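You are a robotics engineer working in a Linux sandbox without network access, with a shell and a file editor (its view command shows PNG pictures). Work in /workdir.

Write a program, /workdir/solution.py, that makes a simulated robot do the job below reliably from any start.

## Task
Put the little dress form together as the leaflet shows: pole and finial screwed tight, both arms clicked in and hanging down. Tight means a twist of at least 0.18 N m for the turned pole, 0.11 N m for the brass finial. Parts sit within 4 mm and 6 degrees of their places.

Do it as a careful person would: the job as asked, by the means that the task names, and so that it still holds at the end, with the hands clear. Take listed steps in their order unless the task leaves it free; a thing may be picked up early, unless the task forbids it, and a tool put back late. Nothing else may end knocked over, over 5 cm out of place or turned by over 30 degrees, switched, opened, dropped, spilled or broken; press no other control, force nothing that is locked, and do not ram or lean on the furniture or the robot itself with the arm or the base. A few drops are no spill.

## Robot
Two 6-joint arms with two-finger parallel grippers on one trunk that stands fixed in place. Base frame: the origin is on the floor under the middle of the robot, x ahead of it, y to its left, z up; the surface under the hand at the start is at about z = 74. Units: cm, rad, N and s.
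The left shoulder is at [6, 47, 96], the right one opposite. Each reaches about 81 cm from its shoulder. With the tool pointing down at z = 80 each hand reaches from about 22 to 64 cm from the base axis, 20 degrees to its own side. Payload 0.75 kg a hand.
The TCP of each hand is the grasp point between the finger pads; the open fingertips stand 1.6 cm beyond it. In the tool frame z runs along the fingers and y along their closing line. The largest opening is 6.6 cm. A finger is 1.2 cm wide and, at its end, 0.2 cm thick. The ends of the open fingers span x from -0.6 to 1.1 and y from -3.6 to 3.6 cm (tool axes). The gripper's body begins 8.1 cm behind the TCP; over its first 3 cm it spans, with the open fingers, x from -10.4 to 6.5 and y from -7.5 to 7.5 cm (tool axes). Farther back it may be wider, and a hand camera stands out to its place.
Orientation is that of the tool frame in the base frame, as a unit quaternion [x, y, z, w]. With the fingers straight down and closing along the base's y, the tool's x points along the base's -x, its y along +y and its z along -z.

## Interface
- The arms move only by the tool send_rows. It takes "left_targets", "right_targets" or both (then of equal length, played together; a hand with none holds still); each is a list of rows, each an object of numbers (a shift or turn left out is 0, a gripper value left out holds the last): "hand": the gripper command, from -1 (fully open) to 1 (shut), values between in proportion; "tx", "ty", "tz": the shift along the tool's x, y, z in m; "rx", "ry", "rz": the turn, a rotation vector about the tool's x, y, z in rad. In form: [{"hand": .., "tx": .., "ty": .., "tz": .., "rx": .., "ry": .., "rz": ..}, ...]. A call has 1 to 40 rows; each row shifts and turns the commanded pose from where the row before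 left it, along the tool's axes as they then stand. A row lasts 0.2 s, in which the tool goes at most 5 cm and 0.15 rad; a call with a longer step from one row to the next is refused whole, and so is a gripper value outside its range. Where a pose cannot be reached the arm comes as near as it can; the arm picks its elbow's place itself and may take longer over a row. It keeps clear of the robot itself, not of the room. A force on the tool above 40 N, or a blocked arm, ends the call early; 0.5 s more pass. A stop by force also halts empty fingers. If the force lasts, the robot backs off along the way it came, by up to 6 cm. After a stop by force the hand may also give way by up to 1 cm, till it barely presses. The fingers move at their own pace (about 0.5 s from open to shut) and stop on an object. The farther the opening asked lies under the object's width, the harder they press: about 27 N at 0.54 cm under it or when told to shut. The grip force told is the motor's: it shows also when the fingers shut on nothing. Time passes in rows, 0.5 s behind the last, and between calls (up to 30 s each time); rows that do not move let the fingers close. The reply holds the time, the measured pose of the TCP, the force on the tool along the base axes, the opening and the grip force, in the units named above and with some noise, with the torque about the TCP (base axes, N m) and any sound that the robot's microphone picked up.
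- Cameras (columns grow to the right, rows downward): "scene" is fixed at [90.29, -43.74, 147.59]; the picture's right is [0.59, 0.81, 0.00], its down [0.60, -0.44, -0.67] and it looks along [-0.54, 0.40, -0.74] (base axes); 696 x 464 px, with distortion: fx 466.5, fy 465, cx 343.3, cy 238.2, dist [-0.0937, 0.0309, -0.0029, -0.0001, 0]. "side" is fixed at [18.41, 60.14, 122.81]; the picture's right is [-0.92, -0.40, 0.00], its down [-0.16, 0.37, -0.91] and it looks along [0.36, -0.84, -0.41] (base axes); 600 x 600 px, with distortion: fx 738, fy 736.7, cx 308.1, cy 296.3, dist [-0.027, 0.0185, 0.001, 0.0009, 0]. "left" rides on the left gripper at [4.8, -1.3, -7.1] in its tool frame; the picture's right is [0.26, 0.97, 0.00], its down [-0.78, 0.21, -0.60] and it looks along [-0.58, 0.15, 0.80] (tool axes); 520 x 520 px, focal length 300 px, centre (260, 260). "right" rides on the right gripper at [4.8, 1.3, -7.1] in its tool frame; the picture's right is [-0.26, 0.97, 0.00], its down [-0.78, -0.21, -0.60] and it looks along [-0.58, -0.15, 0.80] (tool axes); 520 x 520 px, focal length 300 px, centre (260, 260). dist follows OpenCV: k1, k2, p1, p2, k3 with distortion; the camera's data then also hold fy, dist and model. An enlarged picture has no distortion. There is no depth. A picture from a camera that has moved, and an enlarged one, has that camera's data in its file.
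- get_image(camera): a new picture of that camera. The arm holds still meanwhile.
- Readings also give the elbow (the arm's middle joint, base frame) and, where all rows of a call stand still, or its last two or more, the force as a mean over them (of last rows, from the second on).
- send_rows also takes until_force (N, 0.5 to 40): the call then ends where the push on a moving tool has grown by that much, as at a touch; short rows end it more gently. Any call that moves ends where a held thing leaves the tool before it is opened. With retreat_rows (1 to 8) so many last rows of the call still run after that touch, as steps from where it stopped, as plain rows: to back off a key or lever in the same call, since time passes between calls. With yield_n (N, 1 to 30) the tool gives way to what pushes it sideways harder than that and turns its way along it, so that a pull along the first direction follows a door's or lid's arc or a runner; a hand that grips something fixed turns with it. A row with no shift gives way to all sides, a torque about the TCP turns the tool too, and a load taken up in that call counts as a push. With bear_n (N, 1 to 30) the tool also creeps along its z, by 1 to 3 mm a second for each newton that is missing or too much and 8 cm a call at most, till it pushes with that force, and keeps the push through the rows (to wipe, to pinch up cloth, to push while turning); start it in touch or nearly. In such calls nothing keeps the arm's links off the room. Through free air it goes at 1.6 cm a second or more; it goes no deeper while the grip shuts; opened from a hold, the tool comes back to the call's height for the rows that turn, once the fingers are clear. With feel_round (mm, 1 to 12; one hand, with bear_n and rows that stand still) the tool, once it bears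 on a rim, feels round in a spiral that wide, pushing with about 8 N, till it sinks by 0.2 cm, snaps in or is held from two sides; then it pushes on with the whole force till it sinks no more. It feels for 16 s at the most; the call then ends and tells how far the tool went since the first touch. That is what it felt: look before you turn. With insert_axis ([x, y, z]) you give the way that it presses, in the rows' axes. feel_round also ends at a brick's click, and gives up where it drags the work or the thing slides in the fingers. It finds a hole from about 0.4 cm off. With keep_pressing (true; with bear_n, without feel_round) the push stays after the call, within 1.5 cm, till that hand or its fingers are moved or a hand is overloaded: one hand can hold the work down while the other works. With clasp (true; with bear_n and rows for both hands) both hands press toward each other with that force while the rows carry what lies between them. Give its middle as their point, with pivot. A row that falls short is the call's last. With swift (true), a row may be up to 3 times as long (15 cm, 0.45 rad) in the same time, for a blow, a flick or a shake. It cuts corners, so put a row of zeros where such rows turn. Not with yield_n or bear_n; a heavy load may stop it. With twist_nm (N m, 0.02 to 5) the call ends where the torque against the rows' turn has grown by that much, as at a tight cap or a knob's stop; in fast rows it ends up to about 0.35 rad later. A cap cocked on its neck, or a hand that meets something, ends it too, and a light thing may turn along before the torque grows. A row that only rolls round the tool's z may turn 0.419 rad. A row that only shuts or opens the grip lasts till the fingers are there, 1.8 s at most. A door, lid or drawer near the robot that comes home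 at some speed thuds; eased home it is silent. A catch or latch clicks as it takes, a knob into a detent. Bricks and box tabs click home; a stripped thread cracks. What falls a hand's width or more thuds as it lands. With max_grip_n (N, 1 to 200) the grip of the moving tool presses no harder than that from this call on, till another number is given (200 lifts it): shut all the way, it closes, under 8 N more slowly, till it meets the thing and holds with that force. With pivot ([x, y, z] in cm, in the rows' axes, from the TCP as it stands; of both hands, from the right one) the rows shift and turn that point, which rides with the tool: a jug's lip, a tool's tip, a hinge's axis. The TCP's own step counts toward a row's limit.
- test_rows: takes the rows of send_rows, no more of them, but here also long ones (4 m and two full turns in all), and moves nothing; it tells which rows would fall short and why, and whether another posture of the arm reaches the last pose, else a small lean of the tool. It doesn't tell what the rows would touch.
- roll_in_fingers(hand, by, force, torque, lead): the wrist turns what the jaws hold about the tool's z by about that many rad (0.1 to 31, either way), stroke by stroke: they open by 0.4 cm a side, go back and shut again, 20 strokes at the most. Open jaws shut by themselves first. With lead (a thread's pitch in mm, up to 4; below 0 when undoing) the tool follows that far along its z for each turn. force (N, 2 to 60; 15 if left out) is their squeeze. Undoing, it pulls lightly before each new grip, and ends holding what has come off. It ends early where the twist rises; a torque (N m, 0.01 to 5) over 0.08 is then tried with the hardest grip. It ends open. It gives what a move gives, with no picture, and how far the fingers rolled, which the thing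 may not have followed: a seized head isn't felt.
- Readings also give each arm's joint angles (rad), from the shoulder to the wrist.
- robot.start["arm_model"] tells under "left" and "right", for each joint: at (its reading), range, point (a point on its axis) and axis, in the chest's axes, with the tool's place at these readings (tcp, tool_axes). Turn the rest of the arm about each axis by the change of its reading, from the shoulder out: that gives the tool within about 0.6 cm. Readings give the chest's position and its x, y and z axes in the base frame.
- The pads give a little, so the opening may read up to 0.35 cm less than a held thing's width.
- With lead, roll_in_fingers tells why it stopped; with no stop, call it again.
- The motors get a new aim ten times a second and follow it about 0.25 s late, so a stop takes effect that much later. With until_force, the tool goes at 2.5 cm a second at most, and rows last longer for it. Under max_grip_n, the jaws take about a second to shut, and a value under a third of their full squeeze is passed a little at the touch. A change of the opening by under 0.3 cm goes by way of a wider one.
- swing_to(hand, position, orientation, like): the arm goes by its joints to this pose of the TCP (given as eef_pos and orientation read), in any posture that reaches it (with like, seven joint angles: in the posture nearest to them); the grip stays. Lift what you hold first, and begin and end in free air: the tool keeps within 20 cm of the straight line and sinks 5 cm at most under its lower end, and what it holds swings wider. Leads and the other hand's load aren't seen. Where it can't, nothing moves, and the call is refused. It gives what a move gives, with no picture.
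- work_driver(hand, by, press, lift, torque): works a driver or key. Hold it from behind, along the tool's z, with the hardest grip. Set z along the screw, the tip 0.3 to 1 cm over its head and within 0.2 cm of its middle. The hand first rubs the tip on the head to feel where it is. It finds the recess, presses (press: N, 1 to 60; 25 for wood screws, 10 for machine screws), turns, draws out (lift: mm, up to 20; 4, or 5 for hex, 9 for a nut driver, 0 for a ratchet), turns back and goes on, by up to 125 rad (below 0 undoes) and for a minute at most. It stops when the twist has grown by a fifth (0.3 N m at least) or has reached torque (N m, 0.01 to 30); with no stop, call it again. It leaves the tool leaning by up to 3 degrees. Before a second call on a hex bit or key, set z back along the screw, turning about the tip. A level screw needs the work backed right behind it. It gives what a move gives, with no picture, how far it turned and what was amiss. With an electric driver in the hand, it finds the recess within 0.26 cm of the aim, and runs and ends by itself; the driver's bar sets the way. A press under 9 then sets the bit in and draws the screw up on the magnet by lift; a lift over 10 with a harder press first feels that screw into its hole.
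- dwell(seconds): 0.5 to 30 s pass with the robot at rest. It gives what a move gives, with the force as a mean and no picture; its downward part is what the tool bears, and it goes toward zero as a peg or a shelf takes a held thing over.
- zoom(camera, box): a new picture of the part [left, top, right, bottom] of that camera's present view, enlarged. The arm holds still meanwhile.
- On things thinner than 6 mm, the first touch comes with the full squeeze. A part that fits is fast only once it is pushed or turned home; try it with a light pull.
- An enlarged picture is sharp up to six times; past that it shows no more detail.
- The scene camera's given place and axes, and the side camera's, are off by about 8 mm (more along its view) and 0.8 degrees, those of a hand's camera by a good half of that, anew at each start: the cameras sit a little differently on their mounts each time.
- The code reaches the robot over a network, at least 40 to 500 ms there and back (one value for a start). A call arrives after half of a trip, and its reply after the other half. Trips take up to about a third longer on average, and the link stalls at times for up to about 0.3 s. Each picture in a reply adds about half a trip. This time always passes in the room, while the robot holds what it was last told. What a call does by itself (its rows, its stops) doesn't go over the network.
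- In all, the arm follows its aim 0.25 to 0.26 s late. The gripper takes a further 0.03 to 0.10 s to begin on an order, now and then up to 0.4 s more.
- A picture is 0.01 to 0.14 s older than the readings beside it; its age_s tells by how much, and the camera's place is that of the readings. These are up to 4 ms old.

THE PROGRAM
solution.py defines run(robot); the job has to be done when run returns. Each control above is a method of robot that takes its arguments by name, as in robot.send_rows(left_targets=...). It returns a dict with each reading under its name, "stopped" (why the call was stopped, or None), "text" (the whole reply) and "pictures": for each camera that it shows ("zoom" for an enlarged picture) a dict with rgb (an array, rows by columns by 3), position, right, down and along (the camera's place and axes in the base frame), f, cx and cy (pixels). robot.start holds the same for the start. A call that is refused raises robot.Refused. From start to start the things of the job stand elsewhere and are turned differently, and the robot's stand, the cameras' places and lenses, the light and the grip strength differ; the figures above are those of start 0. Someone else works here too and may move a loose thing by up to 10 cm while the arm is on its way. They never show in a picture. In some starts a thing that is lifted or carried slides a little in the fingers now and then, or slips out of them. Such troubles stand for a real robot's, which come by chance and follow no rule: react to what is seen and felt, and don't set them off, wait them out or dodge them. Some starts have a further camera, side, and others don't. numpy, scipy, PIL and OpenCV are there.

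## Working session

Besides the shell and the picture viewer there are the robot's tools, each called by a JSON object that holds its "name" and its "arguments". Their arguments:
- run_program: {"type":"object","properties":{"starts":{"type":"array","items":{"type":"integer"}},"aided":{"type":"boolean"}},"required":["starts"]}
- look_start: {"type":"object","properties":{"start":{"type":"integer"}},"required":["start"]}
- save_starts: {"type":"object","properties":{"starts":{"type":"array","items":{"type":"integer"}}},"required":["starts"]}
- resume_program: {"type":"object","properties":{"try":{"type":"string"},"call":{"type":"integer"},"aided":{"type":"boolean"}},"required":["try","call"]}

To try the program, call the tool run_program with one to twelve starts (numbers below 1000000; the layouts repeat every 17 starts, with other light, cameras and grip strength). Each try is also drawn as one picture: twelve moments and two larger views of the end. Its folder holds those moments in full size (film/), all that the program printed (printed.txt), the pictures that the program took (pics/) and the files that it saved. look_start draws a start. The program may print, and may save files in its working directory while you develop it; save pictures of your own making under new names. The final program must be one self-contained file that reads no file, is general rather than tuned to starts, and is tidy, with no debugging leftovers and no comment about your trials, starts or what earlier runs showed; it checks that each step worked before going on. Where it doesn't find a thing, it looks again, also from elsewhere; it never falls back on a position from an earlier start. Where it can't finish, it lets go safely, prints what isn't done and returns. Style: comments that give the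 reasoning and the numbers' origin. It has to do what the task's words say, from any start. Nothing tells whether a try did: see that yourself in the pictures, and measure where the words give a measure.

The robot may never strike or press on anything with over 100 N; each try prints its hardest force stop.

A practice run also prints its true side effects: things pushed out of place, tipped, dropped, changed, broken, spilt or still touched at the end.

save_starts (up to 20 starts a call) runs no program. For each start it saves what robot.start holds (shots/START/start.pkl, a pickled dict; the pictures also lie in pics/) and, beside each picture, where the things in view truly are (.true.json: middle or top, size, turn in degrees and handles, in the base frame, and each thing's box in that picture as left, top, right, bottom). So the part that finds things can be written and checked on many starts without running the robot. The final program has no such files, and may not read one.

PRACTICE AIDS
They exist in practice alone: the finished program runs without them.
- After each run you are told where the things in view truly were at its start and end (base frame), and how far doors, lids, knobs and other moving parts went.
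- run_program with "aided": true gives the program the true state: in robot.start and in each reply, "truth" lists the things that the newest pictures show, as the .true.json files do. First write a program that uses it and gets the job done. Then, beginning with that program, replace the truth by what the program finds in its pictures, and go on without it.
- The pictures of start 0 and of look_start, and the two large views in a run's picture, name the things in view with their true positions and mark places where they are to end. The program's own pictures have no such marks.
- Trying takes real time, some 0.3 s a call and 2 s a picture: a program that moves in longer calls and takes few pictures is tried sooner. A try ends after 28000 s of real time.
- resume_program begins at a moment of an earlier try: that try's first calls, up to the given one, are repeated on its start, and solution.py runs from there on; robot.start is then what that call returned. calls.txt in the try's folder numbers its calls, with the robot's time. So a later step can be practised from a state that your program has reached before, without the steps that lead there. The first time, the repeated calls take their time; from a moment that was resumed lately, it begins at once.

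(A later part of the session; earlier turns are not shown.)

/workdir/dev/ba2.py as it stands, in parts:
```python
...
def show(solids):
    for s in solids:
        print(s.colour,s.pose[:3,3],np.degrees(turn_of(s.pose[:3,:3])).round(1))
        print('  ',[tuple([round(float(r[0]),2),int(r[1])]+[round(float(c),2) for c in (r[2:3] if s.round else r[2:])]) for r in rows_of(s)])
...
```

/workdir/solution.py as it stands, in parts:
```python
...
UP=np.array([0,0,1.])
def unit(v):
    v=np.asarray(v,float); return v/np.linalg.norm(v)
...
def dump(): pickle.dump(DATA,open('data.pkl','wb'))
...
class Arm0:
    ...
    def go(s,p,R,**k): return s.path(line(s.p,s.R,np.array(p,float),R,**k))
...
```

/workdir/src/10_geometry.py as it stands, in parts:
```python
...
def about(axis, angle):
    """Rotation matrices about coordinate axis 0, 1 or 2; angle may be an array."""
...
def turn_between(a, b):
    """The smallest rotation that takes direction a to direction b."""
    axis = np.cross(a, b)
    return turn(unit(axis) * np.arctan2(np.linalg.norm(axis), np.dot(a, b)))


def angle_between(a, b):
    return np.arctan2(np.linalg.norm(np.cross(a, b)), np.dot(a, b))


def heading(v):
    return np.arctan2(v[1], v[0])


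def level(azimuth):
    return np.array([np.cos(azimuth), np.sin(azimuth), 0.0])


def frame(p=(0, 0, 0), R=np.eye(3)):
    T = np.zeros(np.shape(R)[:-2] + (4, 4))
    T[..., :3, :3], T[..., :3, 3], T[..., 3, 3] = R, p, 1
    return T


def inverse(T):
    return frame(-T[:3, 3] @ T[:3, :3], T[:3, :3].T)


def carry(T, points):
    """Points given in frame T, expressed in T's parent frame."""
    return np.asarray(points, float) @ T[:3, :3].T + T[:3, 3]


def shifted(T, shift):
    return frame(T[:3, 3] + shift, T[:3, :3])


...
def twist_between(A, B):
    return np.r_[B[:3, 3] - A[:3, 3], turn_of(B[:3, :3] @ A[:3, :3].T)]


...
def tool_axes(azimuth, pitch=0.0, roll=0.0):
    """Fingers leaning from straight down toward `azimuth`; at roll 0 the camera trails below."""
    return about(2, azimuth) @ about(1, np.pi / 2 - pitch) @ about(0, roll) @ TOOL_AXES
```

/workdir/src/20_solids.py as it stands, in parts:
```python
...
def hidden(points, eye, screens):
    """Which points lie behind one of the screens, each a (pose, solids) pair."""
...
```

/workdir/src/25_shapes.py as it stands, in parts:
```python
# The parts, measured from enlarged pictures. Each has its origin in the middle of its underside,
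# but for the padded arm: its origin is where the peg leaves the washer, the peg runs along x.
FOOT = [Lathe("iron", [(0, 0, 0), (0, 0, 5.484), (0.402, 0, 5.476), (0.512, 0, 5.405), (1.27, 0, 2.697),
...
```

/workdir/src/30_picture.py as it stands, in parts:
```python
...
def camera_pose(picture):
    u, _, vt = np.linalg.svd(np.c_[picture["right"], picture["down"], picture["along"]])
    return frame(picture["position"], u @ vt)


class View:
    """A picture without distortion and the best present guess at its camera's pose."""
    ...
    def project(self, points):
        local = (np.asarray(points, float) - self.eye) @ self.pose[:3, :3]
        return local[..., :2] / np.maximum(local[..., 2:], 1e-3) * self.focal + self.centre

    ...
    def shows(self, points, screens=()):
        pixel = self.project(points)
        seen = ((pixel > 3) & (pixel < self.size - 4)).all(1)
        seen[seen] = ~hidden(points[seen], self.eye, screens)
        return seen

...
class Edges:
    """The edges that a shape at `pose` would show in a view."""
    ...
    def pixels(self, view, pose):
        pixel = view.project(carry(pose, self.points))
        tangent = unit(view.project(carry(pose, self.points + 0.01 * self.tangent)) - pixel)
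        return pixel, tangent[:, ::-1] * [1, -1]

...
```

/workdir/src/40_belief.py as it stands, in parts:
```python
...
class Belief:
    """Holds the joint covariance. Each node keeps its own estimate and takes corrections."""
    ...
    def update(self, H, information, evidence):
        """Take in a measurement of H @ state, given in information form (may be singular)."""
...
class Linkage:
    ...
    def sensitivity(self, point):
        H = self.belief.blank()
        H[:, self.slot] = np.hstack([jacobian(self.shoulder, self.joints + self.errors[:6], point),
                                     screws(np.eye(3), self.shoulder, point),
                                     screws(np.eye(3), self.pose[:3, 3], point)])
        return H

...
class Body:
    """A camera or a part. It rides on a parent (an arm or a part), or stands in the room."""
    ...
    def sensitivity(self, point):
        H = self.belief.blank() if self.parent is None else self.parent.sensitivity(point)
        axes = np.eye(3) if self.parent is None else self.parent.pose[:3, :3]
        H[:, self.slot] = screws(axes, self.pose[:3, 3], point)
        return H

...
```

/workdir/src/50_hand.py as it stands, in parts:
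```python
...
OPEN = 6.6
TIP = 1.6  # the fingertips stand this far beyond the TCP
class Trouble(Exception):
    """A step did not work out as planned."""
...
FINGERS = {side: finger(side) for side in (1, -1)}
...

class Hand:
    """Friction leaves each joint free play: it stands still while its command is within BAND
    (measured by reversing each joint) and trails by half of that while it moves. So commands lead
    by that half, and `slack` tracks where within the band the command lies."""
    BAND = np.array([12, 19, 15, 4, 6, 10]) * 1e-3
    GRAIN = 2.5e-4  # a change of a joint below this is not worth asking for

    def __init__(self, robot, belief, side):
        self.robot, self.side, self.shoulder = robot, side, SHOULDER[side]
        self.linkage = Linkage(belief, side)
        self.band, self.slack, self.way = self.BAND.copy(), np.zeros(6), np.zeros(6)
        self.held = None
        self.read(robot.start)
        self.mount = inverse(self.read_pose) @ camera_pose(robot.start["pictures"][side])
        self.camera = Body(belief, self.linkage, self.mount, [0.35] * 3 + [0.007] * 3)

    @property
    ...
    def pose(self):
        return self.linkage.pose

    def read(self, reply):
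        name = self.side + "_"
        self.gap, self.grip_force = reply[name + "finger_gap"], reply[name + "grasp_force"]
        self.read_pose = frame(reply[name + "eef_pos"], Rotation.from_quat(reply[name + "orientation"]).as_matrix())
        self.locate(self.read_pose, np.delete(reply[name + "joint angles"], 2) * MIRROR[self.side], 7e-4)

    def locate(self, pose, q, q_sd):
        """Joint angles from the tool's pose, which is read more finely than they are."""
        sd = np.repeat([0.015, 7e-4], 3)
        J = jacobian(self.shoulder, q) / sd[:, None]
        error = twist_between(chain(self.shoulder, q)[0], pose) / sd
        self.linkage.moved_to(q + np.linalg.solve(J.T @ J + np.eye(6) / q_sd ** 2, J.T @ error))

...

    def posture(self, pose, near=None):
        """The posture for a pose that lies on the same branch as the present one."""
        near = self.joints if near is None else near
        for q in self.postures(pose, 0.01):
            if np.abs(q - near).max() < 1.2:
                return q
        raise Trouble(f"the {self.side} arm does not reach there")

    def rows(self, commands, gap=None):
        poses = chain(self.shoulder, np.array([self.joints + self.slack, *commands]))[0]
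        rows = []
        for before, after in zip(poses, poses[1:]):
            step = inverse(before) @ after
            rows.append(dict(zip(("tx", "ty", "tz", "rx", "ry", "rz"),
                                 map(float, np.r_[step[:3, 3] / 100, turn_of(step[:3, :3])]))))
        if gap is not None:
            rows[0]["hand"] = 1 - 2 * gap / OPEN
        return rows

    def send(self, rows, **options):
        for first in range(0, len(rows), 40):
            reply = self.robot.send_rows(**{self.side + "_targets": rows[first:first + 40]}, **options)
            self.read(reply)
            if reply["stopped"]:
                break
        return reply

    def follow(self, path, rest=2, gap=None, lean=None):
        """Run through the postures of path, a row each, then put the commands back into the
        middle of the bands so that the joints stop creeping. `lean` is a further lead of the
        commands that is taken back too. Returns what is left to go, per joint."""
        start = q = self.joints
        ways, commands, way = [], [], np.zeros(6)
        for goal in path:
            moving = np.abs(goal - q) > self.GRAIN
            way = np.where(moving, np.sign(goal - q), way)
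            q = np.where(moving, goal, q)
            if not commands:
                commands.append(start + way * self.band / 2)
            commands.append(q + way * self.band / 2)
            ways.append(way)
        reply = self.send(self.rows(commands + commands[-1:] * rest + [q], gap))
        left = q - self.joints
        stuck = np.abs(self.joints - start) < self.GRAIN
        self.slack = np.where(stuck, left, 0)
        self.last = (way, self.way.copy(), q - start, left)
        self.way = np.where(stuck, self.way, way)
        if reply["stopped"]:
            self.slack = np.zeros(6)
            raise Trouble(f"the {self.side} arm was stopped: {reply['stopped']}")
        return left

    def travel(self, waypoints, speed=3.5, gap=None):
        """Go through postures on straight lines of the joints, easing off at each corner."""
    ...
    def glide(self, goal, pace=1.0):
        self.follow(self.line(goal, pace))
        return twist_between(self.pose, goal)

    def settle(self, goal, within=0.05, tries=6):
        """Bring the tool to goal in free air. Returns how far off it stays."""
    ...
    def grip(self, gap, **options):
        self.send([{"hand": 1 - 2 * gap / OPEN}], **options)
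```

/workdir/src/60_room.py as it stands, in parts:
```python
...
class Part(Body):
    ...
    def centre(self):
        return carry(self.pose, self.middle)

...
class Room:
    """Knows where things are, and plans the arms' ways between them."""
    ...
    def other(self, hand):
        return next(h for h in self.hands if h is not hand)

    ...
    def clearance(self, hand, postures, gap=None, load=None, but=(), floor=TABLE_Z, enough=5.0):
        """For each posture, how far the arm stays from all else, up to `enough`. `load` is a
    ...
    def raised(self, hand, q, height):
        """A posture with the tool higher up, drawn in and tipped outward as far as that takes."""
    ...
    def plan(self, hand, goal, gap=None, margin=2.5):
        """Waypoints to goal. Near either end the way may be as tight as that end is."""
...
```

```bash
cd /workdir && python3 - <<'E'
s=open('src/50_hand.py').read()
s=s.replace('''by that half, and `slack` tracks where within the band the command lies."""''','''by that half. A steady sag does not matter: `command` is reckoned anew from each joint that moved."""''')
s=s.replace('''        self.band, self.slack, self.way = self.BAND.copy(), np.zeros(6), np.zeros(6)
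        self.held = None
        self.read(robot.start)
''','''        self.read(robot.start)
        self.command, self.band, self.way = self.joints, self.BAND.copy(), np.zeros(6)
        self.held = None
''')
s=s.replace("np.array([self.joints + self.slack, *commands])","np.array([self.command, *commands])")
s=s.replace('''        self.slack = np.where(stuck, left, 0)
''','''        self.command = np.where(stuck, q, self.joints)
''').replace("self.slack = np.zeros(6)","self.command = self.joints")
s=s.replace("def follow(self, path, rest=2, gap=None, lean=None):","def follow(self, path, rest=2, gap=None):").replace(''' `lean` is a further lead of the
        commands that is taken back too. Returns what is left to go, per joint.''',''' Returns what is left to go.''')
s=s.replace("start = q = self.joints\n        ways, commands, way = [], [], np.zeros(6)","start = q = self.joints\n        commands, way = [], np.zeros(6)").replace("            ways.append(way)\n","")
s=s.replace('''        self.camera = Body(belief, self.linkage, self.mount, [0.35] * 3 + [0.007] * 3)
''','''        self.camera = Camera(belief, self.linkage, self.mount, [0.35] * 3 + [0.007] * 3, side, robot)
''')
s=s.replace('''class Hand:
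''','''class Camera(Body):
    def __init__(self, belief, parent, local, sd, name, robot):
        super().__init__(belief, parent, local, sd)
        self.name, self.lens = name, View(robot.start["pictures"][name])

    def preview(self, pose=None):
        """A view that serves to tell where things would show."""
        self.lens.pose = self.pose if pose is None else pose
        return self.lens


class Hand:
''')
open('src/50_hand.py','w').write(s)
E
cat > src/70_sight.py <<'E'
# ---------------------------------------------------------------------------------------------
# Sight: aiming a camera, and feeding what it shows to the belief
# ---------------------------------------------------------------------------------------------
class Sight:
    def __init__(self, robot, belief, room):
        self.robot, self.belief, self.room = robot, belief, room
        self.fixed = [Camera(belief, None, camera_pose(picture), [0.8] * 3 + [0.012] * 3, name, robot)
                      for name, picture in robot.start["pictures"].items() if name not in SHOULDER]

    def snap(self, camera, points=None, border=0.0):
        """A new picture, enlarged to the points and `border` cm round them if they are given."""
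        lens, name, box_ = camera.preview(), camera.name, None
        if points is not None:
            pixel = np.clip(lens.project(points), 0, lens.size)
            border = border * lens.focal / np.linalg.norm(np.mean(points, 0) - lens.eye)
            # Enlarged pictures keep the camera's proportions, and are sharp up to six times.
            part = max(((np.ptp(pixel, axis=0) + 2 * border) / lens.size).max(), 1 / 6)
            if part < 0.85:
                half = lens.size * part / 2
                middle = np.clip((pixel.min(0) + pixel.max(0)) / 2, half, lens.size - half)
                box_ = [int(round(v)) for v in np.r_[middle - half, middle + half]]
        if box_ is None:
            picture = self.robot.get_image(camera=name)["pictures"][name]
        else:
            picture = self.robot.zoom(camera=name, box=box_)["pictures"]["zoom"]
        for hand in self.room.hands:
            if hand.camera is camera:
                hand.locate(camera_pose(picture) @ inverse(hand.mount), hand.joints, 0.01)
        view = View(picture)
        view.camera, view.pose = camera, camera.pose
        return view

    def relative(self, part, node):
        """How the part's pose, seen from a camera or another node, depends on the state."""
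        point = part.pose[:3, 3]
        return part.sensitivity(point) - node.sensitivity(point)

    def doubt(self, part, node, point=None):
        """The largest standard deviation of where a point of the part is, seen from node."""
        point = part.centre if point is None else point
        spread = self.belief.spread(part.sensitivity(point) - node.sensitivity(point))
        return np.sqrt(np.linalg.eigvalsh(spread[:3, :3])[-1])

    def fit(self, view, part):
        view.pose = view.camera.pose
        return Fit(view, part.solids, part.pose, self.belief.spread(self.relative(part, view.camera)),
                   self.room.screens(but=[part]))

    def take_in(self, view, part, fit):
        """The shapes are good to about 0.2 mm, and their size tells the distance to 0.4 %."""
        along = np.r_[(part.pose[:3, 3] - view.eye) * 0.004, 0, 0, 0]
        slop = np.diag([0.02] * 3 + [0.004] * 3) ** 2 + np.outer(along, along)
        fade = np.linalg.inv(np.eye(6) + fit.information @ slop)
        self.belief.update(self.relative(part, view.camera), fade @ fit.information, fade @ fit.evidence)
        view.pose = view.camera.pose

    def measure(self, view, part):
        """True if the part shows where it is believed to be, False if not, None if it is hidden."""
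        middle = view.project(part.centre)
        reach = part.size * view.focal / np.linalg.norm(part.centre - view.eye)
        if (middle < -reach).any() or (middle > view.size + reach).any() or \
                (part.centre - view.eye) @ view.pose[:3, 2] < 2:
            return None
        fit = self.fit(view, part)
        if fit.count < 20 or fit.share < 0.25:
            return None
        if fit.support < 0.62 or fit.surprise > 35:
            return False
        self.take_in(view, part, fit)
        return True

    def measure_all(self, view, first=()):
        """Fit every known part. Large and well-known ones go first and steady the others."""
        parts = sorted((p for p in self.room.parts if p.known),
                       key=lambda p: self.doubt(p, view.camera) / p.size - 0.02 * (p in first))
        return {part: self.measure(view, part) for part in parts}

    def look(self, camera, *parts, points=None):
        """Take a picture of these parts, or of these points on them, and tell which showed."""
        if points is None and parts:
            points = np.vstack([carry(p.pose, p.hull.corners) for p in parts])
        border = 0.6 + 2.5 * max((self.doubt(p, camera) for p in parts), default=0)
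        seen = self.measure_all(self.snap(camera, points, border), parts)
        return [seen[part] for part in parts]

    def viewpoints(self, hand, target, distances, rolls=(0,)):
        """(posture, direction from target to camera, distance) that put target a little above
        the picture's middle, where the fingers are not."""
        mount = hand.camera.local
        ray = mount[:3, :3] @ unit([0, -0.22, 1])
        across = unit(np.array([0, 1, 0]) - ray * ray[1])
        in_tool = np.c_[np.cross(across, ray), across, ray]
        outward = heading(target - hand.shoulder)
        for azimuth, elevation, distance, roll in itertools.product(
                outward + np.arange(-120, 121, 20) * DEG, np.arange(12, 90, 12) * DEG, distances, rolls):
            axes = tool_axes(azimuth, np.pi / 2 - elevation, roll)
            R = axes @ in_tool.T
            for q in hand.postures(frame(target - distance * axes[:, 2] - R @ mount[:3, 3], R)):
                yield q, -axes[:, 2], distance

    def aim(self, hand, points, distance, dislike, rolls=(0,), but=()):
        """Move to the least disliked viewpoint that shows most of the points."""
        points = np.atleast_2d(points)
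        distances = distance * np.array([1, 1.3, 1.7])
        options = [(dislike(direction) + 0.8 * np.log(far / distance) + 0.06 * np.abs(q - hand.joints).sum()
                    + 0.15 * abs(q[3]) + 0.3 * (q[4] < 0), q)
                   for q, direction, far in self.viewpoints(hand, points.mean(0), distances, rolls)]
        screens = self.room.screens(but=[hand, *but])
        ways_tried = 0
        for _, q in sorted(options, key=lambda option: option[0]):
            tool = hand.linkage.tool(q)
            if hand.camera.preview(tool @ hand.camera.local).shows(points, screens).mean() < 0.7 or \
                    self.room.clearance(hand, q, OPEN, floor=TABLE_Z + 2.5, enough=3.5)[0] < 3:
                continue
            try:
                way = self.room.plan(hand, q, OPEN)
            except Trouble:
                ways_tried += 1
                if ways_tried > 3:
                    break
                continue
            hand.travel(way, gap=OPEN)
            return True
        return False


def from_about(azimuth, elevation):
    """A dislike for viewpoints: their angle from this direction, as seen from the target."""
    wish = level(azimuth) * np.cos(elevation) + UP * np.sin(elevation)
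    return lambda direction: 1.5 * angle_between(direction, wish)
E
cat > src/80_skills.py <<'E'
# ---------------------------------------------------------------------------------------------
# Handling: picking parts up and putting them down
# ---------------------------------------------------------------------------------------------
# Where each round part is held: height on its axis, width there, and how far beyond the TCP.
HOLDS = {"iron foot": (3.2, 0.58, 0.8), "pin dish": (0.85, 5.57, 1.0), "turned pole": (3.8, 2.6, 1.0),
         "brass collar": (0.75, 3.0, 1.0), "linen torso": (19.3, 2.7, 0.9), "neck cap": (0.7, 3.06, 1.0),
         "brass finial": (1.9, 2.4, 0.5)}
YAWS = np.arange(24) * 15 * DEG


class Grasp:
    """The tool's pose in a part's frame, and the postures to take and to leave the part."""

    def __init__(self, local, width, cost):
        self.local, self.width, self.cost = local, width, cost
        self.gap = min(width + 2.2, OPEN)


def awkwardness(q):
    """The wrist is least exact when nearly straight, and a rolled forearm settles slowly."""
    return 0.3 * abs(q[3]) + 0.08 * abs(q[5]) + 3 * max(0.45 - abs(q[4]), 0) + 0.3 * (q[4] < 0) + max(0.7 - q[2], 0)


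class Handler:
    def __init__(self, robot):
        self.robot, self.belief = robot, Belief()
        self.hands = self.left, self.right = [Hand(robot, self.belief, side) for side in SHOULDER]
        shapes = [("iron foot", FOOT), ("pin dish", DISH), ("turned pole", POLE), ("brass collar", COLLAR),
                  ("linen torso", TORSO), ("neck cap", CAP), ("brass finial", FINIAL),
                  ("padded arm", ARM), ("padded arm", ARM)]
        self.parts = [Part(self.belief, name, solids) for name, solids in shapes]
        self.foot, self.dish, self.pole, self.collar, self.torso, self.cap, self.finial, *self.arms = self.parts
        self.room = Room(self.hands, self.parts)
        self.sight = Sight(robot, self.belief, self.room)

    def grasps(self, part, pitches):
        """Ways to hold a round part, the fingers leaning from its axis by one of the pitches."""
        height, width, beyond = HOLDS[part.name]
        for pitch, azimuth in itertools.product(pitches, YAWS):
            R = tool_axes(azimuth, pitch)
            tool = part.pose @ frame(UP * height - R[:, 2] * beyond, R)
            if abs(tool[2, 1]) < 0.2 and tool[2, 2] < 0.05:
                lowest = carry(tool, FINGERS[1].corners)[:, 2].min()
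                tool = shifted(tool, UP * max(TABLE_Z + 0.22 - lowest, 0))
                yield Grasp(inverse(part.pose) @ tool, width, 1.5 * abs(pitch))

    def stand_off(self, part, tool):
        """How far the tool backs along its fingers till they are well clear of the part."""
        local = carry(inverse(tool) @ part.pose, part.points)
        between = local[np.abs(local[:, 0]) < 2]
        return np.clip(TIP - between[:, 2].min() + 2.5, 5, 12)

    def rate(self, hand, tools, gap, load, but):
        """The cost of running through tool poses, or None if they are out of reach or blocked."""
        best = None
        for q in hand.postures(tools[0]):
            try:
                postures = [q]
                for tool in tools[1:]:
                    postures.append(hand.posture(tool, postures[-1], 0.05))
            except Trouble:
                continue
            clear = self.room.clearance(hand, postures, gap, load, but, TABLE_Z - 1.5, 2.5).min()
            cost = awkwardness(q) + 0.8 * max(1.6 - clear, 0) ** 2
            if clear > 0.4 and (best is None or cost < best[0]):
                best = cost, postures
        return best

    def rate_taking(self, hand, part, grasp):
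        tool = part.pose @ grasp.local
        if self.room.clearance(hand, hand.postures(tool)[:1] or [hand.joints], 0, [], self.parts + self.hands)[0] < 0.1:
            return None
        back = self.stand_off(part, tool)
        tools = [tool, shifted(tool, UP * 3), tool @ frame((0, 0, -back / 2)), tool @ frame((0, 0, -back))]
        return self.rate(hand, tools, grasp.gap, [], [part, self.room.other(hand)])

    def take(self, hand, part, grasp, posture):
        """Approach, look again, close the fingers and lift. The part then rides on the hand."""
        hand.travel(self.room.plan(hand, posture, OPEN), gap=OPEN)
        for back in (None, 1.8, 0):
            if not self.sight.look(hand.camera, part)[0] and back != 0:
                raise Trouble(f"the {part.name} is not where it was")
            tool = part.pose @ grasp.local
            if back is None:
                hand.glide(tool @ frame((0, 0, -self.stand_off(part, tool))))
                hand.grip(grasp.gap)
            else:
                hand.glide(tool @ frame((0, 0, -back - 0.3)))
                hand.settle(tool @ frame((0, 0, -back)), 0.08, 3)
        hand.grip(0)
        hand.send([{}] * 2)
        if not -0.5 < hand.gap - grasp.width < 0.3:
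            raise Trouble(f"the fingers closed to {hand.gap:.1f} cm on the {part.name}")
        self.attach(hand, part, grasp)

    def attach(self, hand, part, grasp):
        """The jaws centre the part between them and set it parallel to their faces."""
        doubt = self.sight.doubt(part, hand.linkage)
        tool = inverse(part.pose) @ hand.pose
        in_tool = inverse(tool)
        axis = in_tool[:3, 2]
        in_tool[:3, :3] = turn_between(axis, unit(axis * [1, 0, 1])) @ in_tool[:3, :3]
        in_tool[1, 3] -= carry(in_tool, grasp.local[:3, 3] + grasp.local[:3, 2])[1]
        part.put(hand.linkage, hand.pose @ in_tool, [doubt + 0.08, 0.08, doubt + 0.05, 0.02, 0.03, 0.02])
        hand.held = part
E
python3 - <<'E'
s=open('/workdir/src/50_hand.py').read()
s=s.replace('''    def posture(self, pose, near=None):''','''    def posture(self, pose, near=None, spare=0.01):''').replace("self.postures(pose, 0.01)","self.postures(pose, spare)")
open('/workdir/src/50_hand.py','w').write(s)
E
cat > dev/harness.py <<'E'
import pickle,base64,zlib,time,traceback,sys
np.set_printoptions(precision=3,suppress=True,linewidth=200)
LOG=open('log.txt','w')
def log(*a):
    print('[%d %.0fs]'%(G['calls'],G['t']),*a,file=LOG); LOG.flush()
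G=dict(calls=0,t=0,truth={},reply=None,n=0,pics=True)
class Spy:
    def __init__(s,robot): s._r=robot; s.start=robot.start; s.Refused=robot.Refused
    def __getattr__(s,name):
        if name.startswith('_'): raise AttributeError(name)
        f=getattr(s._r,name)
        def call(**k):
            r=f(**k); G['calls']+=1; G['t']=r.get('t',G['t']); G['reply']=r
            if r.get('pictures') and r.get('truth'): G['truth']=r['truth']
            if r.get('stopped') or 'reach' in r['text'] or 'sound' in r['text'].lower() or name in('roll_in_fingers',) or 'feel_round' in k:
                log('TEXT',name,{a:b for a,b in k.items() if 'targets' not in a},' | '.join(l for l in r['text'].split('\n') if not l.startswith(('left_','right_','chest','truth'))))
            return r
        return call
    def __getstate__(s): return {}
def overlay(view,room,name,note=''):
    im=view.rgb.copy();view.pose=view.camera.pose
    for p in room.parts:
        if p.known and (p.centre-view.eye)@view.pose[:3,2]>2:
            e=Edges(view,p.solids,p.pose,room.screens(but=[p]))
            if len(e.points):
                u=np.round(e.pixels(view,p.pose)[0]).astype(int); im[u[:,1],u[:,0]]=(0,255,0)
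    cv2.putText(im,name+' '+note,(4,14),0,0.45,(255,255,0),1)
    cv2.imwrite(name+'.jpg',im[:,:,::-1],[1,92])
_fit,_all=Sight.fit,Sight.measure_all
def fit(s,view,part):
    f=_fit(s,view,part)
    if f.count>=20: view.notes=getattr(view,'notes',[])+['%s %.2f/%.0f/%.1f'%(part.name.split()[-1],f.support,f.surprise,f.share)+(' d'+str(f.twist[:3].round(2)) if np.abs(f.twist[:3]).max()>.08 else '')]
    return f
def measure_all(s,view,first=()):
    r=_all(s,view,first);G['n']+=1;name='v%03d_%s'%(G['calls'],view.camera.name)
    log(name,'f%.0f'%view.focal,', '.join(getattr(view,'notes',[])))
    if G['pics']: overlay(view,s.room,name)
    return r
Sight.fit,Sight.measure_all=fit,measure_all
def true_of(part):
    c=[t for t in G['truth'] if t['name']==part.name]
    return min(c,key=lambda t:np.linalg.norm(part.centre-t['centre'])) if c else None
def compare(job,*parts):
    for p in parts or job.parts:
        t=true_of(p)
        if t and p.known: log('  ',p.name,'est',p.centre.round(2),'est-true',(p.centre-t['centre']).round(2),'tilt est %.1f true'%(angle_between(p.pose[:3,2],UP)/DEG),t['tilt'],'yaw',t['yaw'])
class P(pickle.Pickler):
    def persistent_id(s,o):
        if isinstance(o,Spy): return 'robot'
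        if isinstance(o,View): return 'lens'
        if isinstance(o,list):
            for n in 'FOOT DISH POLE COLLAR TORSO CAP FINIAL ARM'.split():
                if o is globals()[n]: return n
def snapshot(job):
    d=dict(cov=job.belief.covariance,hands=[{k:getattr(h,k) for k in('mount','band','way','command')}|dict(err=h.linkage.errors,joints=h.joints,held=job.parts.index(h.held) if h.held else None) for h in job.hands],
      nodes=[(n.local,job.belief.nodes.index(n.parent) if n.parent is not None else None,getattr(n,'known',None)) if isinstance(n,Body) else None for n in job.belief.nodes],
      lens={c.name:(c.lens.focal,c.lens.centre,c.lens.size) for c in job.belief.nodes if isinstance(c,Camera)},extra=getattr(job,'extra',{}),calls=G['calls'],clutter=job.room.clutter)
    return d
def checkpoint(job,name):
    job.robot.dwell(seconds=0.5)
    pickle.dump(snapshot(job),open('ck_%s.pkl'%name,'wb'));log('CHECKPOINT',name,G['calls'])
def restore(cls,robot,d):
    pics={}
    for n,(f,c,size) in d['lens'].items():
        pics[n]=dict(rgb=np.zeros((size[1],size[0],3),np.uint8),position=[0,0,0],right=[1,0,0],down=[0,1,0],along=[0,0,1],f=f,cx=c[0]+.5,cy=c[1]+.5)
    robot.start=dict(robot.start,pictures=pics)
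    job=cls(robot);job.belief.covariance=d['cov']
    for n,x in zip(job.belief.nodes,d['nodes']):
        if x: n.local=x[0];n.parent=None if x[1] is None else job.belief.nodes[x[1]];n.known=x[2]
    for h,x in zip(job.hands,d['hands']):
        for k in('mount','band','way','command'): setattr(h,k,x[k])
        h.linkage.errors=x['err'];h.held=None if x['held'] is None else job.parts[x['held']]
    job.belief.covariance=d['cov'];job.extra=d['extra'];job.room.clutter=d['clutter'];G['calls']=d['calls']
    return job
def seed_from_truth(job,truth,sd=0.5):
    for t in truth:
        c=np.array(t['centre']);cand=[p for p in job.parts if p.name==t['name']]
        if not cand or any(p.known and np.linalg.norm(p.centre-c)<4 for p in cand): continue
        p=[p for p in cand if not p.known]
        if not p: continue
        p=p[0];yaw=t['yaw']*DEG
        if p.name=='padded arm':
            x=level(yaw+np.pi/2);z=level(yaw)*np.sign(np.cos(yaw))+UP*.022;R=np.c_[x,np.cross(z,x),z]
            o=c-R@p.middle;o[2]=74.99;p.put(None,frame(o,R),[sd,sd,.03,.015,.01,.05])
        else: p.put(None,frame([c[0],c[1],74],about(2,yaw)),[sd,sd,.01,.001,.001,.05*(p is job.torso)])
        p.known=True
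def run(robot):
    robot=Spy(robot)
    try: main(robot)
    except Exception: log(traceback.format_exc())
E
cat > dev/build.py <<'E'
import glob,sys,base64,zlib
def source(extra=()):
    out=[]
    for f in sorted(glob.glob('/workdir/src/*.py'))+list(extra):
        if f.endswith('.pkl'): out.append('CK=pickle.loads(zlib.decompress(base64.b64decode(%r)))'%base64.b64encode(zlib.compress(open(f,'rb').read())))
        else: out.append(open(f).read().strip('\n'))
    return '\n\n\n'.join(out)+'\n'
if __name__=='__main__':
    open('/workdir/solution.py','w').write(source(sys.argv[1:]))
E
cat > dev/e1.py <<'E'
def main(robot):
    job=Handler(robot);S=job.sight;seed_from_truth(job,robot.start['truth'],.05)
    log([p.name for p in job.parts if not p.known])
    job.room.leaflet_x=lambda y:62.
    for h in job.hands:
        q=job.room.raised(h,h.joints,max(108-h.pose[2,3],1));h.travel([q])
    for h in job.hands: S.look(h.camera)
    for c in S.fixed: S.look(c,job.foot,job.dish,job.collar)
    for h in job.hands:
        o=job.room.other(h)
        park=o.postures(frame(o.shoulder+[26,0,0]+[0,-np.sign(o.shoulder[1])*10,14],tool_axes(-np.sign(o.shoulder[1])*.37,.3)))[0]
        job.room.go(o,park)
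        tgt=np.array([42,np.sign(h.shoulder[1])*3,75.]);back=heading(h.shoulder-tgt)
        for az,el,roll,d in((0,60,0,30),(0,65,1.3,26),(.7,40,0,24),(-.7,40,0,24),(0,65,-1.3,24),(0,25,0,28),(0,50,3,28)):
            t0=time.process_time();ok=S.aim(h,tgt,d,from_about(back+az,el*DEG),(roll,));log('aim',ok,h.joints,'cpu %.1f'%(time.process_time()-t0))
            S.look(h.camera)
            log('doubt tcp-foot %.3f'%S.doubt(job.foot,h.linkage))
        compare(job);log(h.linkage.errors,h.camera.local[:3,3]-h.mount[:3,3])
    checkpoint(job,'cal')
    h=job.right
    T=frame([40,-5,92],tool_axes(.8,0));job.room.go(h,h.postures(T)[0])
    _f=h.follow
    def f(*a,**k):
        left=_f(*a,**k);log('   step',(h.last[2]*1e3).round(1),'left',(left*1e3).round(1),'band',(h.band*1e3).round(0));return left
    h.follow=f
    for d in ([0,0,0],[0,0,-1],[.2,0,-1],[0,.2,-1],[0,0,-1.5],[-.1,-.1,-1.5],[0,0,0],[0,0,-3],[0.1,0,-3]):
        g=shifted(T,d);log('goal',d);off=h.settle(g,.03);log('off',off,twist_between(h.pose,g))
    a=h.pose;h.read(robot.dwell(seconds=5));log('creep',twist_between(a,h.pose))
E
python3 dev/build.py dev/harness.py dev/e1.py && python3 -c "
import ast;ast.parse(open('/workdir/solution.py').read())"; python3 -c "
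import pickle;s=pickle.load(open('/workdir/shots/0/start.pkl','rb'));print(s.keys(),s['pictures'].keys(),s['pictures']['scene'].keys())"
```

```text
dict_keys(['stopped', 'text', 't', 'left_eef_pos', 'left_orientation', 'left_wrist_force', 'left_moment', 'left_finger_gap', 'left_grasp_force', 'left_joint angles', 'left_elbow', 'right_eef_pos', 'right_orientation', 'right_wrist_force', 'right_moment', 'right_finger_gap', 'right_grasp_force', 'right_joint angles', 'right_elbow', 'chest position', 'chest axes', 'pictures', 'arm_model']) dict_keys(['scene', 'right', 'left', 'side']) dict_keys(['position', 'right', 'down', 'along', 'f', 'cx', 'cy', 'fy', 'dist', 'model', 'age_s', 'rgb'])
```

{"name": "run_program", "arguments": {"starts": [0], "aided": true}}

```text
start 0: the program ran to its end; ended at 214 s after 95 calls; force stops 0; side effects: none; picture: runs/007_start0/film.png
truly, at the start (base frame, cm): iron foot middle [42.3, -12.1, 76.0], turned -92.0 degrees; pin dish middle [54.9, 4.4, 74.7], turned 68.0 degrees; brass collar middle [56.3, -4.2, 74.7], turned 36.0 degrees; linen torso middle [33.9, -28.5, 84.9], turned 128.0 degrees; neck cap middle [31.9, -2.2, 74.5], turned -25.0 degrees; padded arm middle [51.2, -27.0, 74.9], turned -5.0 degrees; padded arm middle [49.1, -21.1, 74.9], turned -180.0 degrees; turned pole middle [47.8, -0.9, 80.3], turned -90.0 degrees; brass finial middle [30.3, -9.9, 75.8], turned -157.0 degrees; full bobbin middle [50.5, 14.7, 74.6], turned -90.0 degrees; full bobbin middle [50.5, 20.0, 74.6], turned -90.0 degrees; cotton reel middle [56.5, 14.7, 76.2], turned -90.0 degrees; satin ribbon reel middle [52.0, -59.2, 77.1], turned 155.0 degrees; cotton reel middle [56.5, 20.0, 76.2], turned -90.0 degrees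; full bobbin middle [50.5, 25.3, 74.6], turned -90.0 degrees
truly, at the end (base frame, cm): iron foot middle [42.3, -12.1, 76.0], turned -92.0 degrees; pin dish middle [54.9, 4.4, 74.7], turned 68.0 degrees; brass collar middle [56.3, -4.2, 74.7], turned 36.0 degrees; linen torso middle [33.9, -28.5, 84.9], turned 128.0 degrees; neck cap middle [31.9, -2.2, 74.5], turned -25.0 degrees; padded arm middle [51.2, -27.0, 74.9], turned -5.0 degrees; padded arm middle [49.1, -21.1, 74.9], turned -180.0 degrees; turned pole middle [47.8, -0.9, 80.3], turned -90.0 degrees; brass finial middle [30.3, -9.9, 75.8], turned -157.0 degrees; full bobbin middle [50.5, 14.7, 74.6], turned -90.0 degrees; cotton reel middle [56.5, 14.7, 76.2], turned -90.0 degrees; full bobbin middle [50.5, 20.0, 74.6], turned -90.0 degrees; cotton reel middle [56.5, 20.0, 76.2], turned -90.0 degrees; full bobbin middle [50.5, 25.3, 74.6], turned -90.0 degrees; cotton reel middle [56.5, 25.3, 76.2], turned -90.0 degrees; full bobbin middle [50.5, 30.6, 74.6], turned -90.0 degrees
```

```bash
cd /workdir && cat runs/007_start0/log.txt | cut -c1-260
```

```text
[0 0s] []
[3 4s] v003_left f300 
[4 4s] v004_right f300 
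[5 4s] v005_scene f1703 arm 0.81/13/0.6 d[-1.35  2.91  1.24], arm 0.16/9/1.0 d[-0.18 -0.07 -0.2 ], pole 0.17/6/0.8 d[-0.99  0.06 -1.02], foot 0.17/4/1.0 d[-0.03  0.19  0.21], dish 0.17/1/1.0 d[ 0.48 -0.02  0.17], collar 0.40/26/1.0 d[ 1.93 -0.51  2.53]
[6 4s] v006_side f1473 torso 0.97/1/0.1 d[-0.07  0.19 -0.41], arm 0.92/4/1.0 d[-0.57  1.02  0.33], arm 0.93/6/1.0 d[-0.27  0.62  0.31], pole 0.92/25/1.0 d[ 0.86 -1.15 -0.81], foot 0.95/6/1.0 d[ 0.18 -0.36 -0.31], dish 0.90/1/1.0, cap 1.00/0/0.9, collar 0.90/4/
[8 13s] aim True [-0.835  0.369  1.466 -0.116  1.203  0.134] cpu 0.1
[9 13s] v009_left f300 
[9 13s] doubt tcp-foot 2.770
[10 18s] aim True [-1.082  0.389  1.628  0.524  0.956  0.756] cpu 0.0
[11 18s] v011_left f300 
[11 18s] doubt tcp-foot 2.670
[12 24s] aim True [-1.07   0.431  1.645  0.257  0.808 -0.979] cpu 0.0
[13 24s] v013_left f300 
[13 24s] doubt tcp-foot 2.573
[14 31s] aim True [-0.527  0.505  1.663 -0.683  0.911  1.538] cpu 0.1
[15 31s] v015_left f300 
[15 31s] doubt tcp-foot 2.900
[16 38s] aim True [-0.646  0.389  1.791 -0.826  0.744 -0.37 ] cpu 0.1
[17 38s] v017_left f300 
[17 38s] doubt tcp-foot 2.844
[18 44s] aim True [-0.81   0.122  2.177 -0.398  0.337  0.494] cpu 0.1
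[19 44s] v019_left f300 
[19 44s] doubt tcp-foot 3.026
[21 54s] aim True [-1.006  0.126  2.264  2.084  0.286  0.869] cpu 0.1
[22 54s] v022_left f300 
[22 54s] doubt tcp-foot 2.922
[22 54s]    iron foot est [ 42.3  -12.09  76.  ] est-true [ 0.    0.01 -0.  ] tilt est 0.0 true 0 yaw -92.0
[22 54s]    pin dish est [54.93  4.43 74.63] est-true [ 0.03  0.03 -0.07] tilt est 0.0 true 0 yaw 68.0
[22 54s]    turned pole est [47.81 -0.91 80.3 ] est-true [ 0.01 -0.01 -0.  ] tilt est 0.0 true 0 yaw -90.0
[22 54s]    brass collar est [56.27 -4.27 74.69] est-true [-0.03 -0.07 -0.01] tilt est 0.0 true 0 yaw 36.0
[22 54s]    linen torso est [ 33.84 -28.54  84.95] est-true [-0.06 -0.04  0.05] tilt est 0.0 true 0 yaw 128.0
[22 54s]    neck cap est [31.9  -2.19 74.5 ] est-true [0.   0.01 0.  ] tilt est 0.0 true 0 yaw -25.0
[22 54s]    brass finial est [30.28 -9.91 75.8 ] est-true [-0.02 -0.01  0.  ] tilt est 0.0 true 0 yaw -157.0
[22 54s]    padded arm est [ 51.19 -26.53  75.04] est-true [-0.01  0.47  0.14] tilt est 90.5 true 90 yaw -5.0
[22 54s]    padded arm est [ 49.11 -20.99  74.91] est-true [0.01 0.11 0.01] tilt est 89.3 true 90 yaw -180.0
[22 54s] [0. 0. 0. 0. 0. 0. 0. 0. 0. 0. 0. 0. 0. 0. 0. 0. 0. 0.] [0. 0. 0.]
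[25 71s] aim True [ 0.838  0.379  1.462  0.099  1.214 -0.128] cpu 0.1
[26 71s] v026_right f300 
[26 71s] doubt tcp-foot 2.379
[27 76s] aim True [0.672 0.48  1.449 0.556 1.07  0.755] cpu 0.0
[28 76s] v028_right f300 
[28 76s] doubt tcp-foot 2.251
[29 83s] aim True [ 0.638  0.542  1.457  0.358  1.077 -1.159] cpu 0.0
[30 83s] v030_right f300 
[30 83s] doubt tcp-foot 2.103
[31 89s] aim True [ 1.077  0.435  1.637 -0.272  0.798  0.993] cpu 0.1
[32 89s] v032_right f300 
[32 89s] doubt tcp-foot 2.098
[33 96s] aim True [ 1.071  0.445  1.604 -0.526  0.941 -0.749] cpu 0.0
[34 96s] v034_right f300 
[34 96s] doubt tcp-foot 2.140
[35 101s] aim True [ 0.825  0.223  1.852  0.177  0.756 -0.236] cpu 0.1
[36 101s] v036_right f300 
[36 101s] doubt tcp-foot 2.160
[38 111s] aim True [ 1.203  0.204  2.152 -1.623  0.562 -1.251] cpu 0.1
[39 111s] v039_right f300 
[39 111s] doubt tcp-foot 2.157
[39 111s]    iron foot est [ 42.3  -12.09  76.  ] est-true [ 0.    0.01 -0.  ] tilt est 0.0 true 0 yaw -92.0
[39 111s]    pin dish est [54.93  4.43 74.63] est-true [ 0.03  0.03 -0.07] tilt est 0.0 true 0 yaw 68.0
[39 111s]    turned pole est [47.81 -0.91 80.3 ] est-true [ 0.01 -0.01 -0.  ] tilt est 0.0 true 0 yaw -90.0
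[39 111s]    brass collar est [56.27 -4.27 74.69] est-true [-0.03 -0.07 -0.01] tilt est 0.0 true 0 yaw 36.0
[39 111s]    linen torso est [ 33.84 -28.54  84.95] est-true [-0.06 -0.04  0.05] tilt est 0.0 true 0 yaw 128.0
[39 111s]    neck cap est [31.9  -2.19 74.5 ] est-true [0.   0.01 0.  ] tilt est 0.0 true 0 yaw -25.0
[39 111s]    brass finial est [30.28 -9.91 75.8 ] est-true [-0.02 -0.01  0.  ] tilt est 0.0 true 0 yaw -157.0
[39 111s]    padded arm est [ 51.19 -26.53  75.04] est-true [-0.01  0.47  0.14] tilt est 90.5 true 90 yaw -5.0
[39 111s]    padded arm est [ 49.11 -20.99  74.91] est-true [0.01 0.11 0.01] tilt est 89.3 true 90 yaw -180.0
[39 111s] [0. 0. 0. 0. 0. 0. 0. 0. 0. 0. 0. 0. 0. 0. 0. 0. 0. 0.] [0. 0. 0.]
[40 112s] CHECKPOINT cal 40
[42 124s] goal [0, 0, 0]
[43 125s]    step [ 5.6 -9.9  4.4 -5.3 -5.7 -0.8] left [-3.4 -9.8  4.3 -0.3 -3.9 -1.5] band [12. 19. 15.  4.  6. 10.]
[44 127s]    step [-3.4 -9.8  4.3 -0.3 -3.9 -1.5] left [ 5.4 -6.4 -0.4 -2.   7.9  2.8] band [10. 26. 18.  4.  9. 11.]
[45 128s]    step [ 5.4 -6.4 -0.4 -2.   7.9  2.8] left [-3.4  7.5 -0.   2.4 -3.1 -4.1] band [ 6. 30. 18.  4.  9. 11.]
[46 130s]    step [-3.4  7.5  0.   2.4 -3.1 -4.1] left [ 1.5 -8.   0.1 -0.7  1.3 -0.9] band [ 4. 30. 18.  4.  7.  8.]
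[47 132s]    step [ 1.5 -8.   0.  -0.7  1.3 -0.9] left [ 1.1  5.9 -0.9  2.  -0.3  2.6] band [ 4. 25. 18.  4.  6.  9.]
[48 133s]    step [ 1.1  5.9 -0.8  2.  -0.3  2.6] left [-0.4 -0.8  7.1  1.8 -3.5  3.2] band [ 5. 21. 18.  2.  5.  9.]
[48 133s] off 0.1938627515662476 [-0.067 -0.059 -0.172 -0.001  0.003 -0.004]
[48 133s] goal [0, 0, -1]
[49 135s]    step [ -0.4   4.3  31.5   1.8 -32.9   3.2] left [ 0.3  0.3 -4.2 -5.9 -4.9 -1.5] band [ 5. 20. 18.  4.  8. 11.]
[50 137s]    step [ 0.3  0.3 -4.2 -5.9 -4.9 -1.5] left [ 0.1 -2.7  1.   2.5  8.8 -0.8] band [ 5. 20. 15.  1.  8. 11.]
[51 138s]    step [ 0.  -2.7  1.   2.5  8.8 -0.8] left [-0.2 -2.1 -3.7  3.1 -1.3  1. ] band [ 5. 20. 14.  1.  8. 12.]
[52 140s]    step [ 0.  -2.1 -3.7  3.1 -1.3  1. ] left [-0.4 -2.6  9.8  2.2 -6.1 -5.8] band [ 5. 22. 12.  3.  7. 12.]
[53 142s]    step [-0.5 -2.6  9.8  2.2 -6.1 -5.8] left [-0.2 -1.3 -1.2 -4.8  6.7  1.4] band [ 5. 22.  5.  3. 11.  8.]
[54 143s]    step [ 0.  -1.3 -1.2 -4.8  6.7  1.4] left [-0.   2.7 -3.2 -0.2 -5.   1.1] band [ 5. 22.  5.  3. 11.  7.]
[54 143s] off 0.16980183582864872 [ 0.116  0.113 -0.049  0.004 -0.004 -0.001]
[54 143s] goal [0.2, 0, -1]
[55 145s]    step [ -3.1   8.5 -13.8   0.    0.   -1.8] left [-2.3  6.7 -3.9 -1.5 -1.7 -1.3] band [ 5. 22.  7.  4.  8.  7.]
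[56 146s]    step [-2.3  6.7 -3.9 -1.7 -1.9 -1.3] left [-0.9 -4.4 -2.7  3.6  6.5  0.1] band [ 5. 26.  7.  4.  8.  8.]
[57 148s]    step [-0.9 -4.4 -2.7  3.6  6.5  0. ] left [-0.4 -3.5  3.2  1.2 -2.3 -0.5] band [ 5. 26.  7.  4.  8.  8.]
[58 150s]    step [-0.4 -3.5  3.2  1.2 -2.3 -0.4] left [ 0.7  3.6  2.6 -0.8  3.3  0.2] band [ 5. 29.  7.  4.  6.  8.]
[59 151s]    step [ 0.7  3.6  2.6 -0.8  3.3  0. ] left [ 0.7 -3.4  0.8 -0.1 -7.2 -0. ] band [ 5. 29.  9.  4.  4.  8.]
[60 153s]    step [ 0.7 -3.4  0.8  0.  -7.2  0. ] left [ 0.8  0.2 -0.  -2.5  4.9 -1.1] band [ 5. 26.  9.  5.  2.  8.]
[60 153s] off 0.09916626008786975 [-0.054 -0.082 -0.01  -0.006  0.001  0.002]
[60 153s] goal [0, 0.2, -1]
[61 154s]    step [ 6.   1.6 -2.5 -2.6  6.   4.3] left [ 3.   1.5 -1.7  2.8 -8.2  1.8] band [ 6. 26.  9.  5.  2.  8.]
[62 156s]    step [ 3.   1.5 -1.7  2.8 -8.2  1.8] left [ 1.   0.7  1.6 -1.4  4.6  1. ] band [ 8. 27. 10.  5.  2.  8.]
[63 158s]    step [ 1.   0.7  1.6 -1.4  4.6  1. ] left [ 0.3 -0.8 -1.3 -2.  -1.   1.6] band [ 8. 28. 10.  4.  2.  8.]
[64 159s]    step [ 0.3 -0.8 -1.3 -2.  -1.   1.6] left [-2.5  3.2 -1.5  1.9  1.3 -1.5] band [ 8. 28.  9.  5.  2.  8.]
[65 161s]    step [-2.5  3.2 -1.5  1.9  1.3 -1.5] left [-2.   3.5 -1.9  2.1  5.2 -1.3] band [ 8. 26. 10.  5.  2.  8.]
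[66 162s]    step [-2.   3.5 -1.9  2.1  5.2 -1.3] left [ 2.8 -4.   2.  -1.6 -0.8  2.9] band [ 9. 28. 10.  6.  6.  9.]
[66 162s] off 0.19940023047527117 [-0.098  0.066  0.16   0.001 -0.003  0.   ]
[66 162s] goal [0, 0, -1.5]
[67 164s]    step [  0.4  -8.3  26.5  -1.6 -21.1   0.6] left [-1.   0.2  0.9  3.5  1.4 -0.6] band [ 9. 28. 10.  5.  6.  7.]
[68 166s]    step [-1.   0.   0.9  3.5  1.4 -0.6] left [  0.1  -0.5  -0.1  -3.8 -10.2  -0.4] band [ 8. 28. 11.  3.  5.  7.]
[69 167s]    step [  0.   -0.3   0.   -3.8 -10.2  -0.4] left [-0.4  0.4  0.3 -1.5  6.  -0.8] band [ 8. 28. 11.  1.  2.  7.]
[70 169s]    step [-0.3  0.4  0.  -1.5  6.  -0.8] left [ 3.1 -3.2 -0.   3.3 -3.7  1.6] band [ 8. 28. 11.  2.  2.  8.]
[71 171s]    step [ 3.1 -3.2  0.   3.3 -3.7  1.6] left [-3.2  2.   0.4  1.9 -0.1 -3.5] band [ 8. 26. 11.  2.  2.  8.]
[72 172s]    step [-3.2  2.   0.6  1.9  0.  -3.5] left [ 1.  -0.1  1.7 -1.4  1.4  0.9] band [ 6. 24. 11.  4.  2.  5.]
[72 172s] off 0.08701684398222047 [-0.063 -0.036 -0.048 -0.003  0.001  0.   ]
[72 172s] goal [-0.1, -0.1, -1.5]
[73 174s]    step [ 1.3 -6.5 13.3 -1.4 -3.9  1.1] left [ 1.8  3.  -5.5 -2.   7.4  1.5] band [ 5. 24. 11.  4.  2.  5.]
[74 176s]    step [ 1.8  3.  -5.5 -2.   7.4  1.5] left [  0.6   2.6   6.2   2.8 -12.7  -0.5] band [ 7. 22. 11.  5.  2.  6.]
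[75 177s]    step [  0.6   2.6   6.2   2.8 -12.7  -0.5] left [-0.  -4.4  5.1 -5.2  1.4 -0.2] band [ 7. 24.  7.  5.  2.  6.]
[76 179s]    step [ 0.  -4.4  5.1 -5.2  1.4  0. ] left [ 0.1 -0.5 -8.1  3.1 10.3  1.4] band [ 7. 24. 10.  1.  2.  6.]
[77 180s]    step [ 0.  -0.5 -8.1  3.1 10.3  1.1] left [-0.1  0.5 -6.   4.6 -3.9 -0. ] band [ 7. 24. 10.  1.  9.  6.]
[78 182s]    step [ 0.   0.5 -6.   4.6 -3.9  0. ] left [-0.3  0.7  6.1 -4.2  0.1 -0.4] band [ 7. 24. 14.  5.  9.  6.]
[78 182s] off 0.2859024104744711 [-0.019 -0.181 -0.221 -0.008  0.001  0.001]
[78 182s] goal [0, 0, 0]
[79 184s]    step [ -0.5  -0.8 -41.2  -4.2  49.1  -0.7] left [-0.7 -1.3  3.2 -0.3 -5.7 -1. ] band [ 7. 25. 14.  5.  9.  6.]
[80 186s]    step [-0.7 -1.4  3.2 -0.3 -5.7 -1. ] left [-0.1 -0.3  1.   2.4  5.6 -0.9] band [ 7. 25. 14.  5.  5.  6.]
[81 187s]    step [ 0.  -0.3  1.   2.4  5.6 -0.9] left [-0.2 -0.5  1.1 -5.4 -6.9 -0.6] band [ 7. 25. 15.  5.  2.  6.]
[82 189s]    step [-0.3 -0.5  1.1 -5.4 -6.9 -0.6] left [-0.5  0.8 -2.3  1.8  7.9 -1. ] band [ 7. 25. 15.  1.  2.  6.]
[83 190s]    step [-0.5  0.8 -2.3  1.8  7.9 -1. ] left [-0.3 -0.1 -0.1  1.3 -3.7 -0.9] band [ 7. 25. 15.  1.  2.  6.]
[84 192s]    step [-0.3  0.   0.   1.3 -3.7 -0.9] left [-0.4  0.7 -0.5  0.9  4.7 -1. ] band [ 7. 25. 15.  2.  2.  6.]
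[84 192s] off 0.08335169122869487 [-0.048 -0.067 -0.011 -0.003  0.004  0.   ]
[84 192s] goal [0, 0, -3]
[85 194s]    step [ -0.3  19.3  66.3   0.9 -80.9  -1. ] left [-0.8  0.8  3.6  1.9 -8.5 -1.3] band [ 7. 25. 15.  2.  2.  6.]
[86 196s]    step [-0.9  0.8  3.6  1.9 -8.5 -1.3] left [-0.3 -2.2  2.9  0.9  3.3 -0.9] band [ 7. 25. 15.  2.  2.  6.]
[87 197s]    step [-0.3 -2.2  2.9  0.9  3.3 -0.9] left [-0.4  1.2 -5.2  1.7  3.1 -1.1] band [ 7. 25. 15.  2.  2.  6.]
[88 199s]    step [-0.4  1.2 -5.2  1.7  3.1 -1.1] left [-0.5 -1.1  4.  -7.  -2.2  0.6] band [ 7. 24. 15.  2.  4.  6.]
[89 201s]    step [-0.5 -1.1  4.  -7.  -2.2  0.6] left [  0.1   3.7 -10.6   1.9  10.2   1.1] band [ 7. 23. 12.  2.  3.  6.]
[90 202s]    step [  0.    3.7 -10.6   1.9  10.2   1.1] left [-0.3  1.8  1.2  1.7 -5.   0.9] band [ 7. 20.  5.  1.  2.  6.]
[90 202s] off 0.146737125835884 [ 0.018  0.057 -0.134  0.003  0.    -0.001]
[90 202s] goal [0.1, 0, -3]
[91 204s]    step [-1.7  4.6 -3.8  1.7 -2.7 -0.5] left [-1.6 -3.8  5.5  1.3 -4.9 -0.4] band [ 7. 22.  5.  3.  2.  6.]
[92 205s]    step [-1.6 -3.8  5.5  1.3 -4.9 -0.4] left [-1.3 -2.5 -0.7  0.   7.2 -0.2] band [ 7. 22.  5.  3.  5.  7.]
[93 207s]    step [-1.3 -2.5 -0.7  0.   7.2  0. ] left [-0.3  3.2 -0.6  0.  -3.1 -0.4] band [ 7. 23.  5.  3.  5.  7.]
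[94 209s]    step [-0.3  3.2 -0.6  0.  -3.1 -0.6] left [ 0.4  0.1  0.3 -0.1 -0.1 -0.2] band [ 7. 23.  5.  3.  3.  7.]
[94 209s] off 0.023993624152311252 [-0.018  0.009 -0.013 -0.     0.     0.001]
[95 214s] creep [ 0.011  0.028  0.043  0.002 -0.    -0.   ]
```

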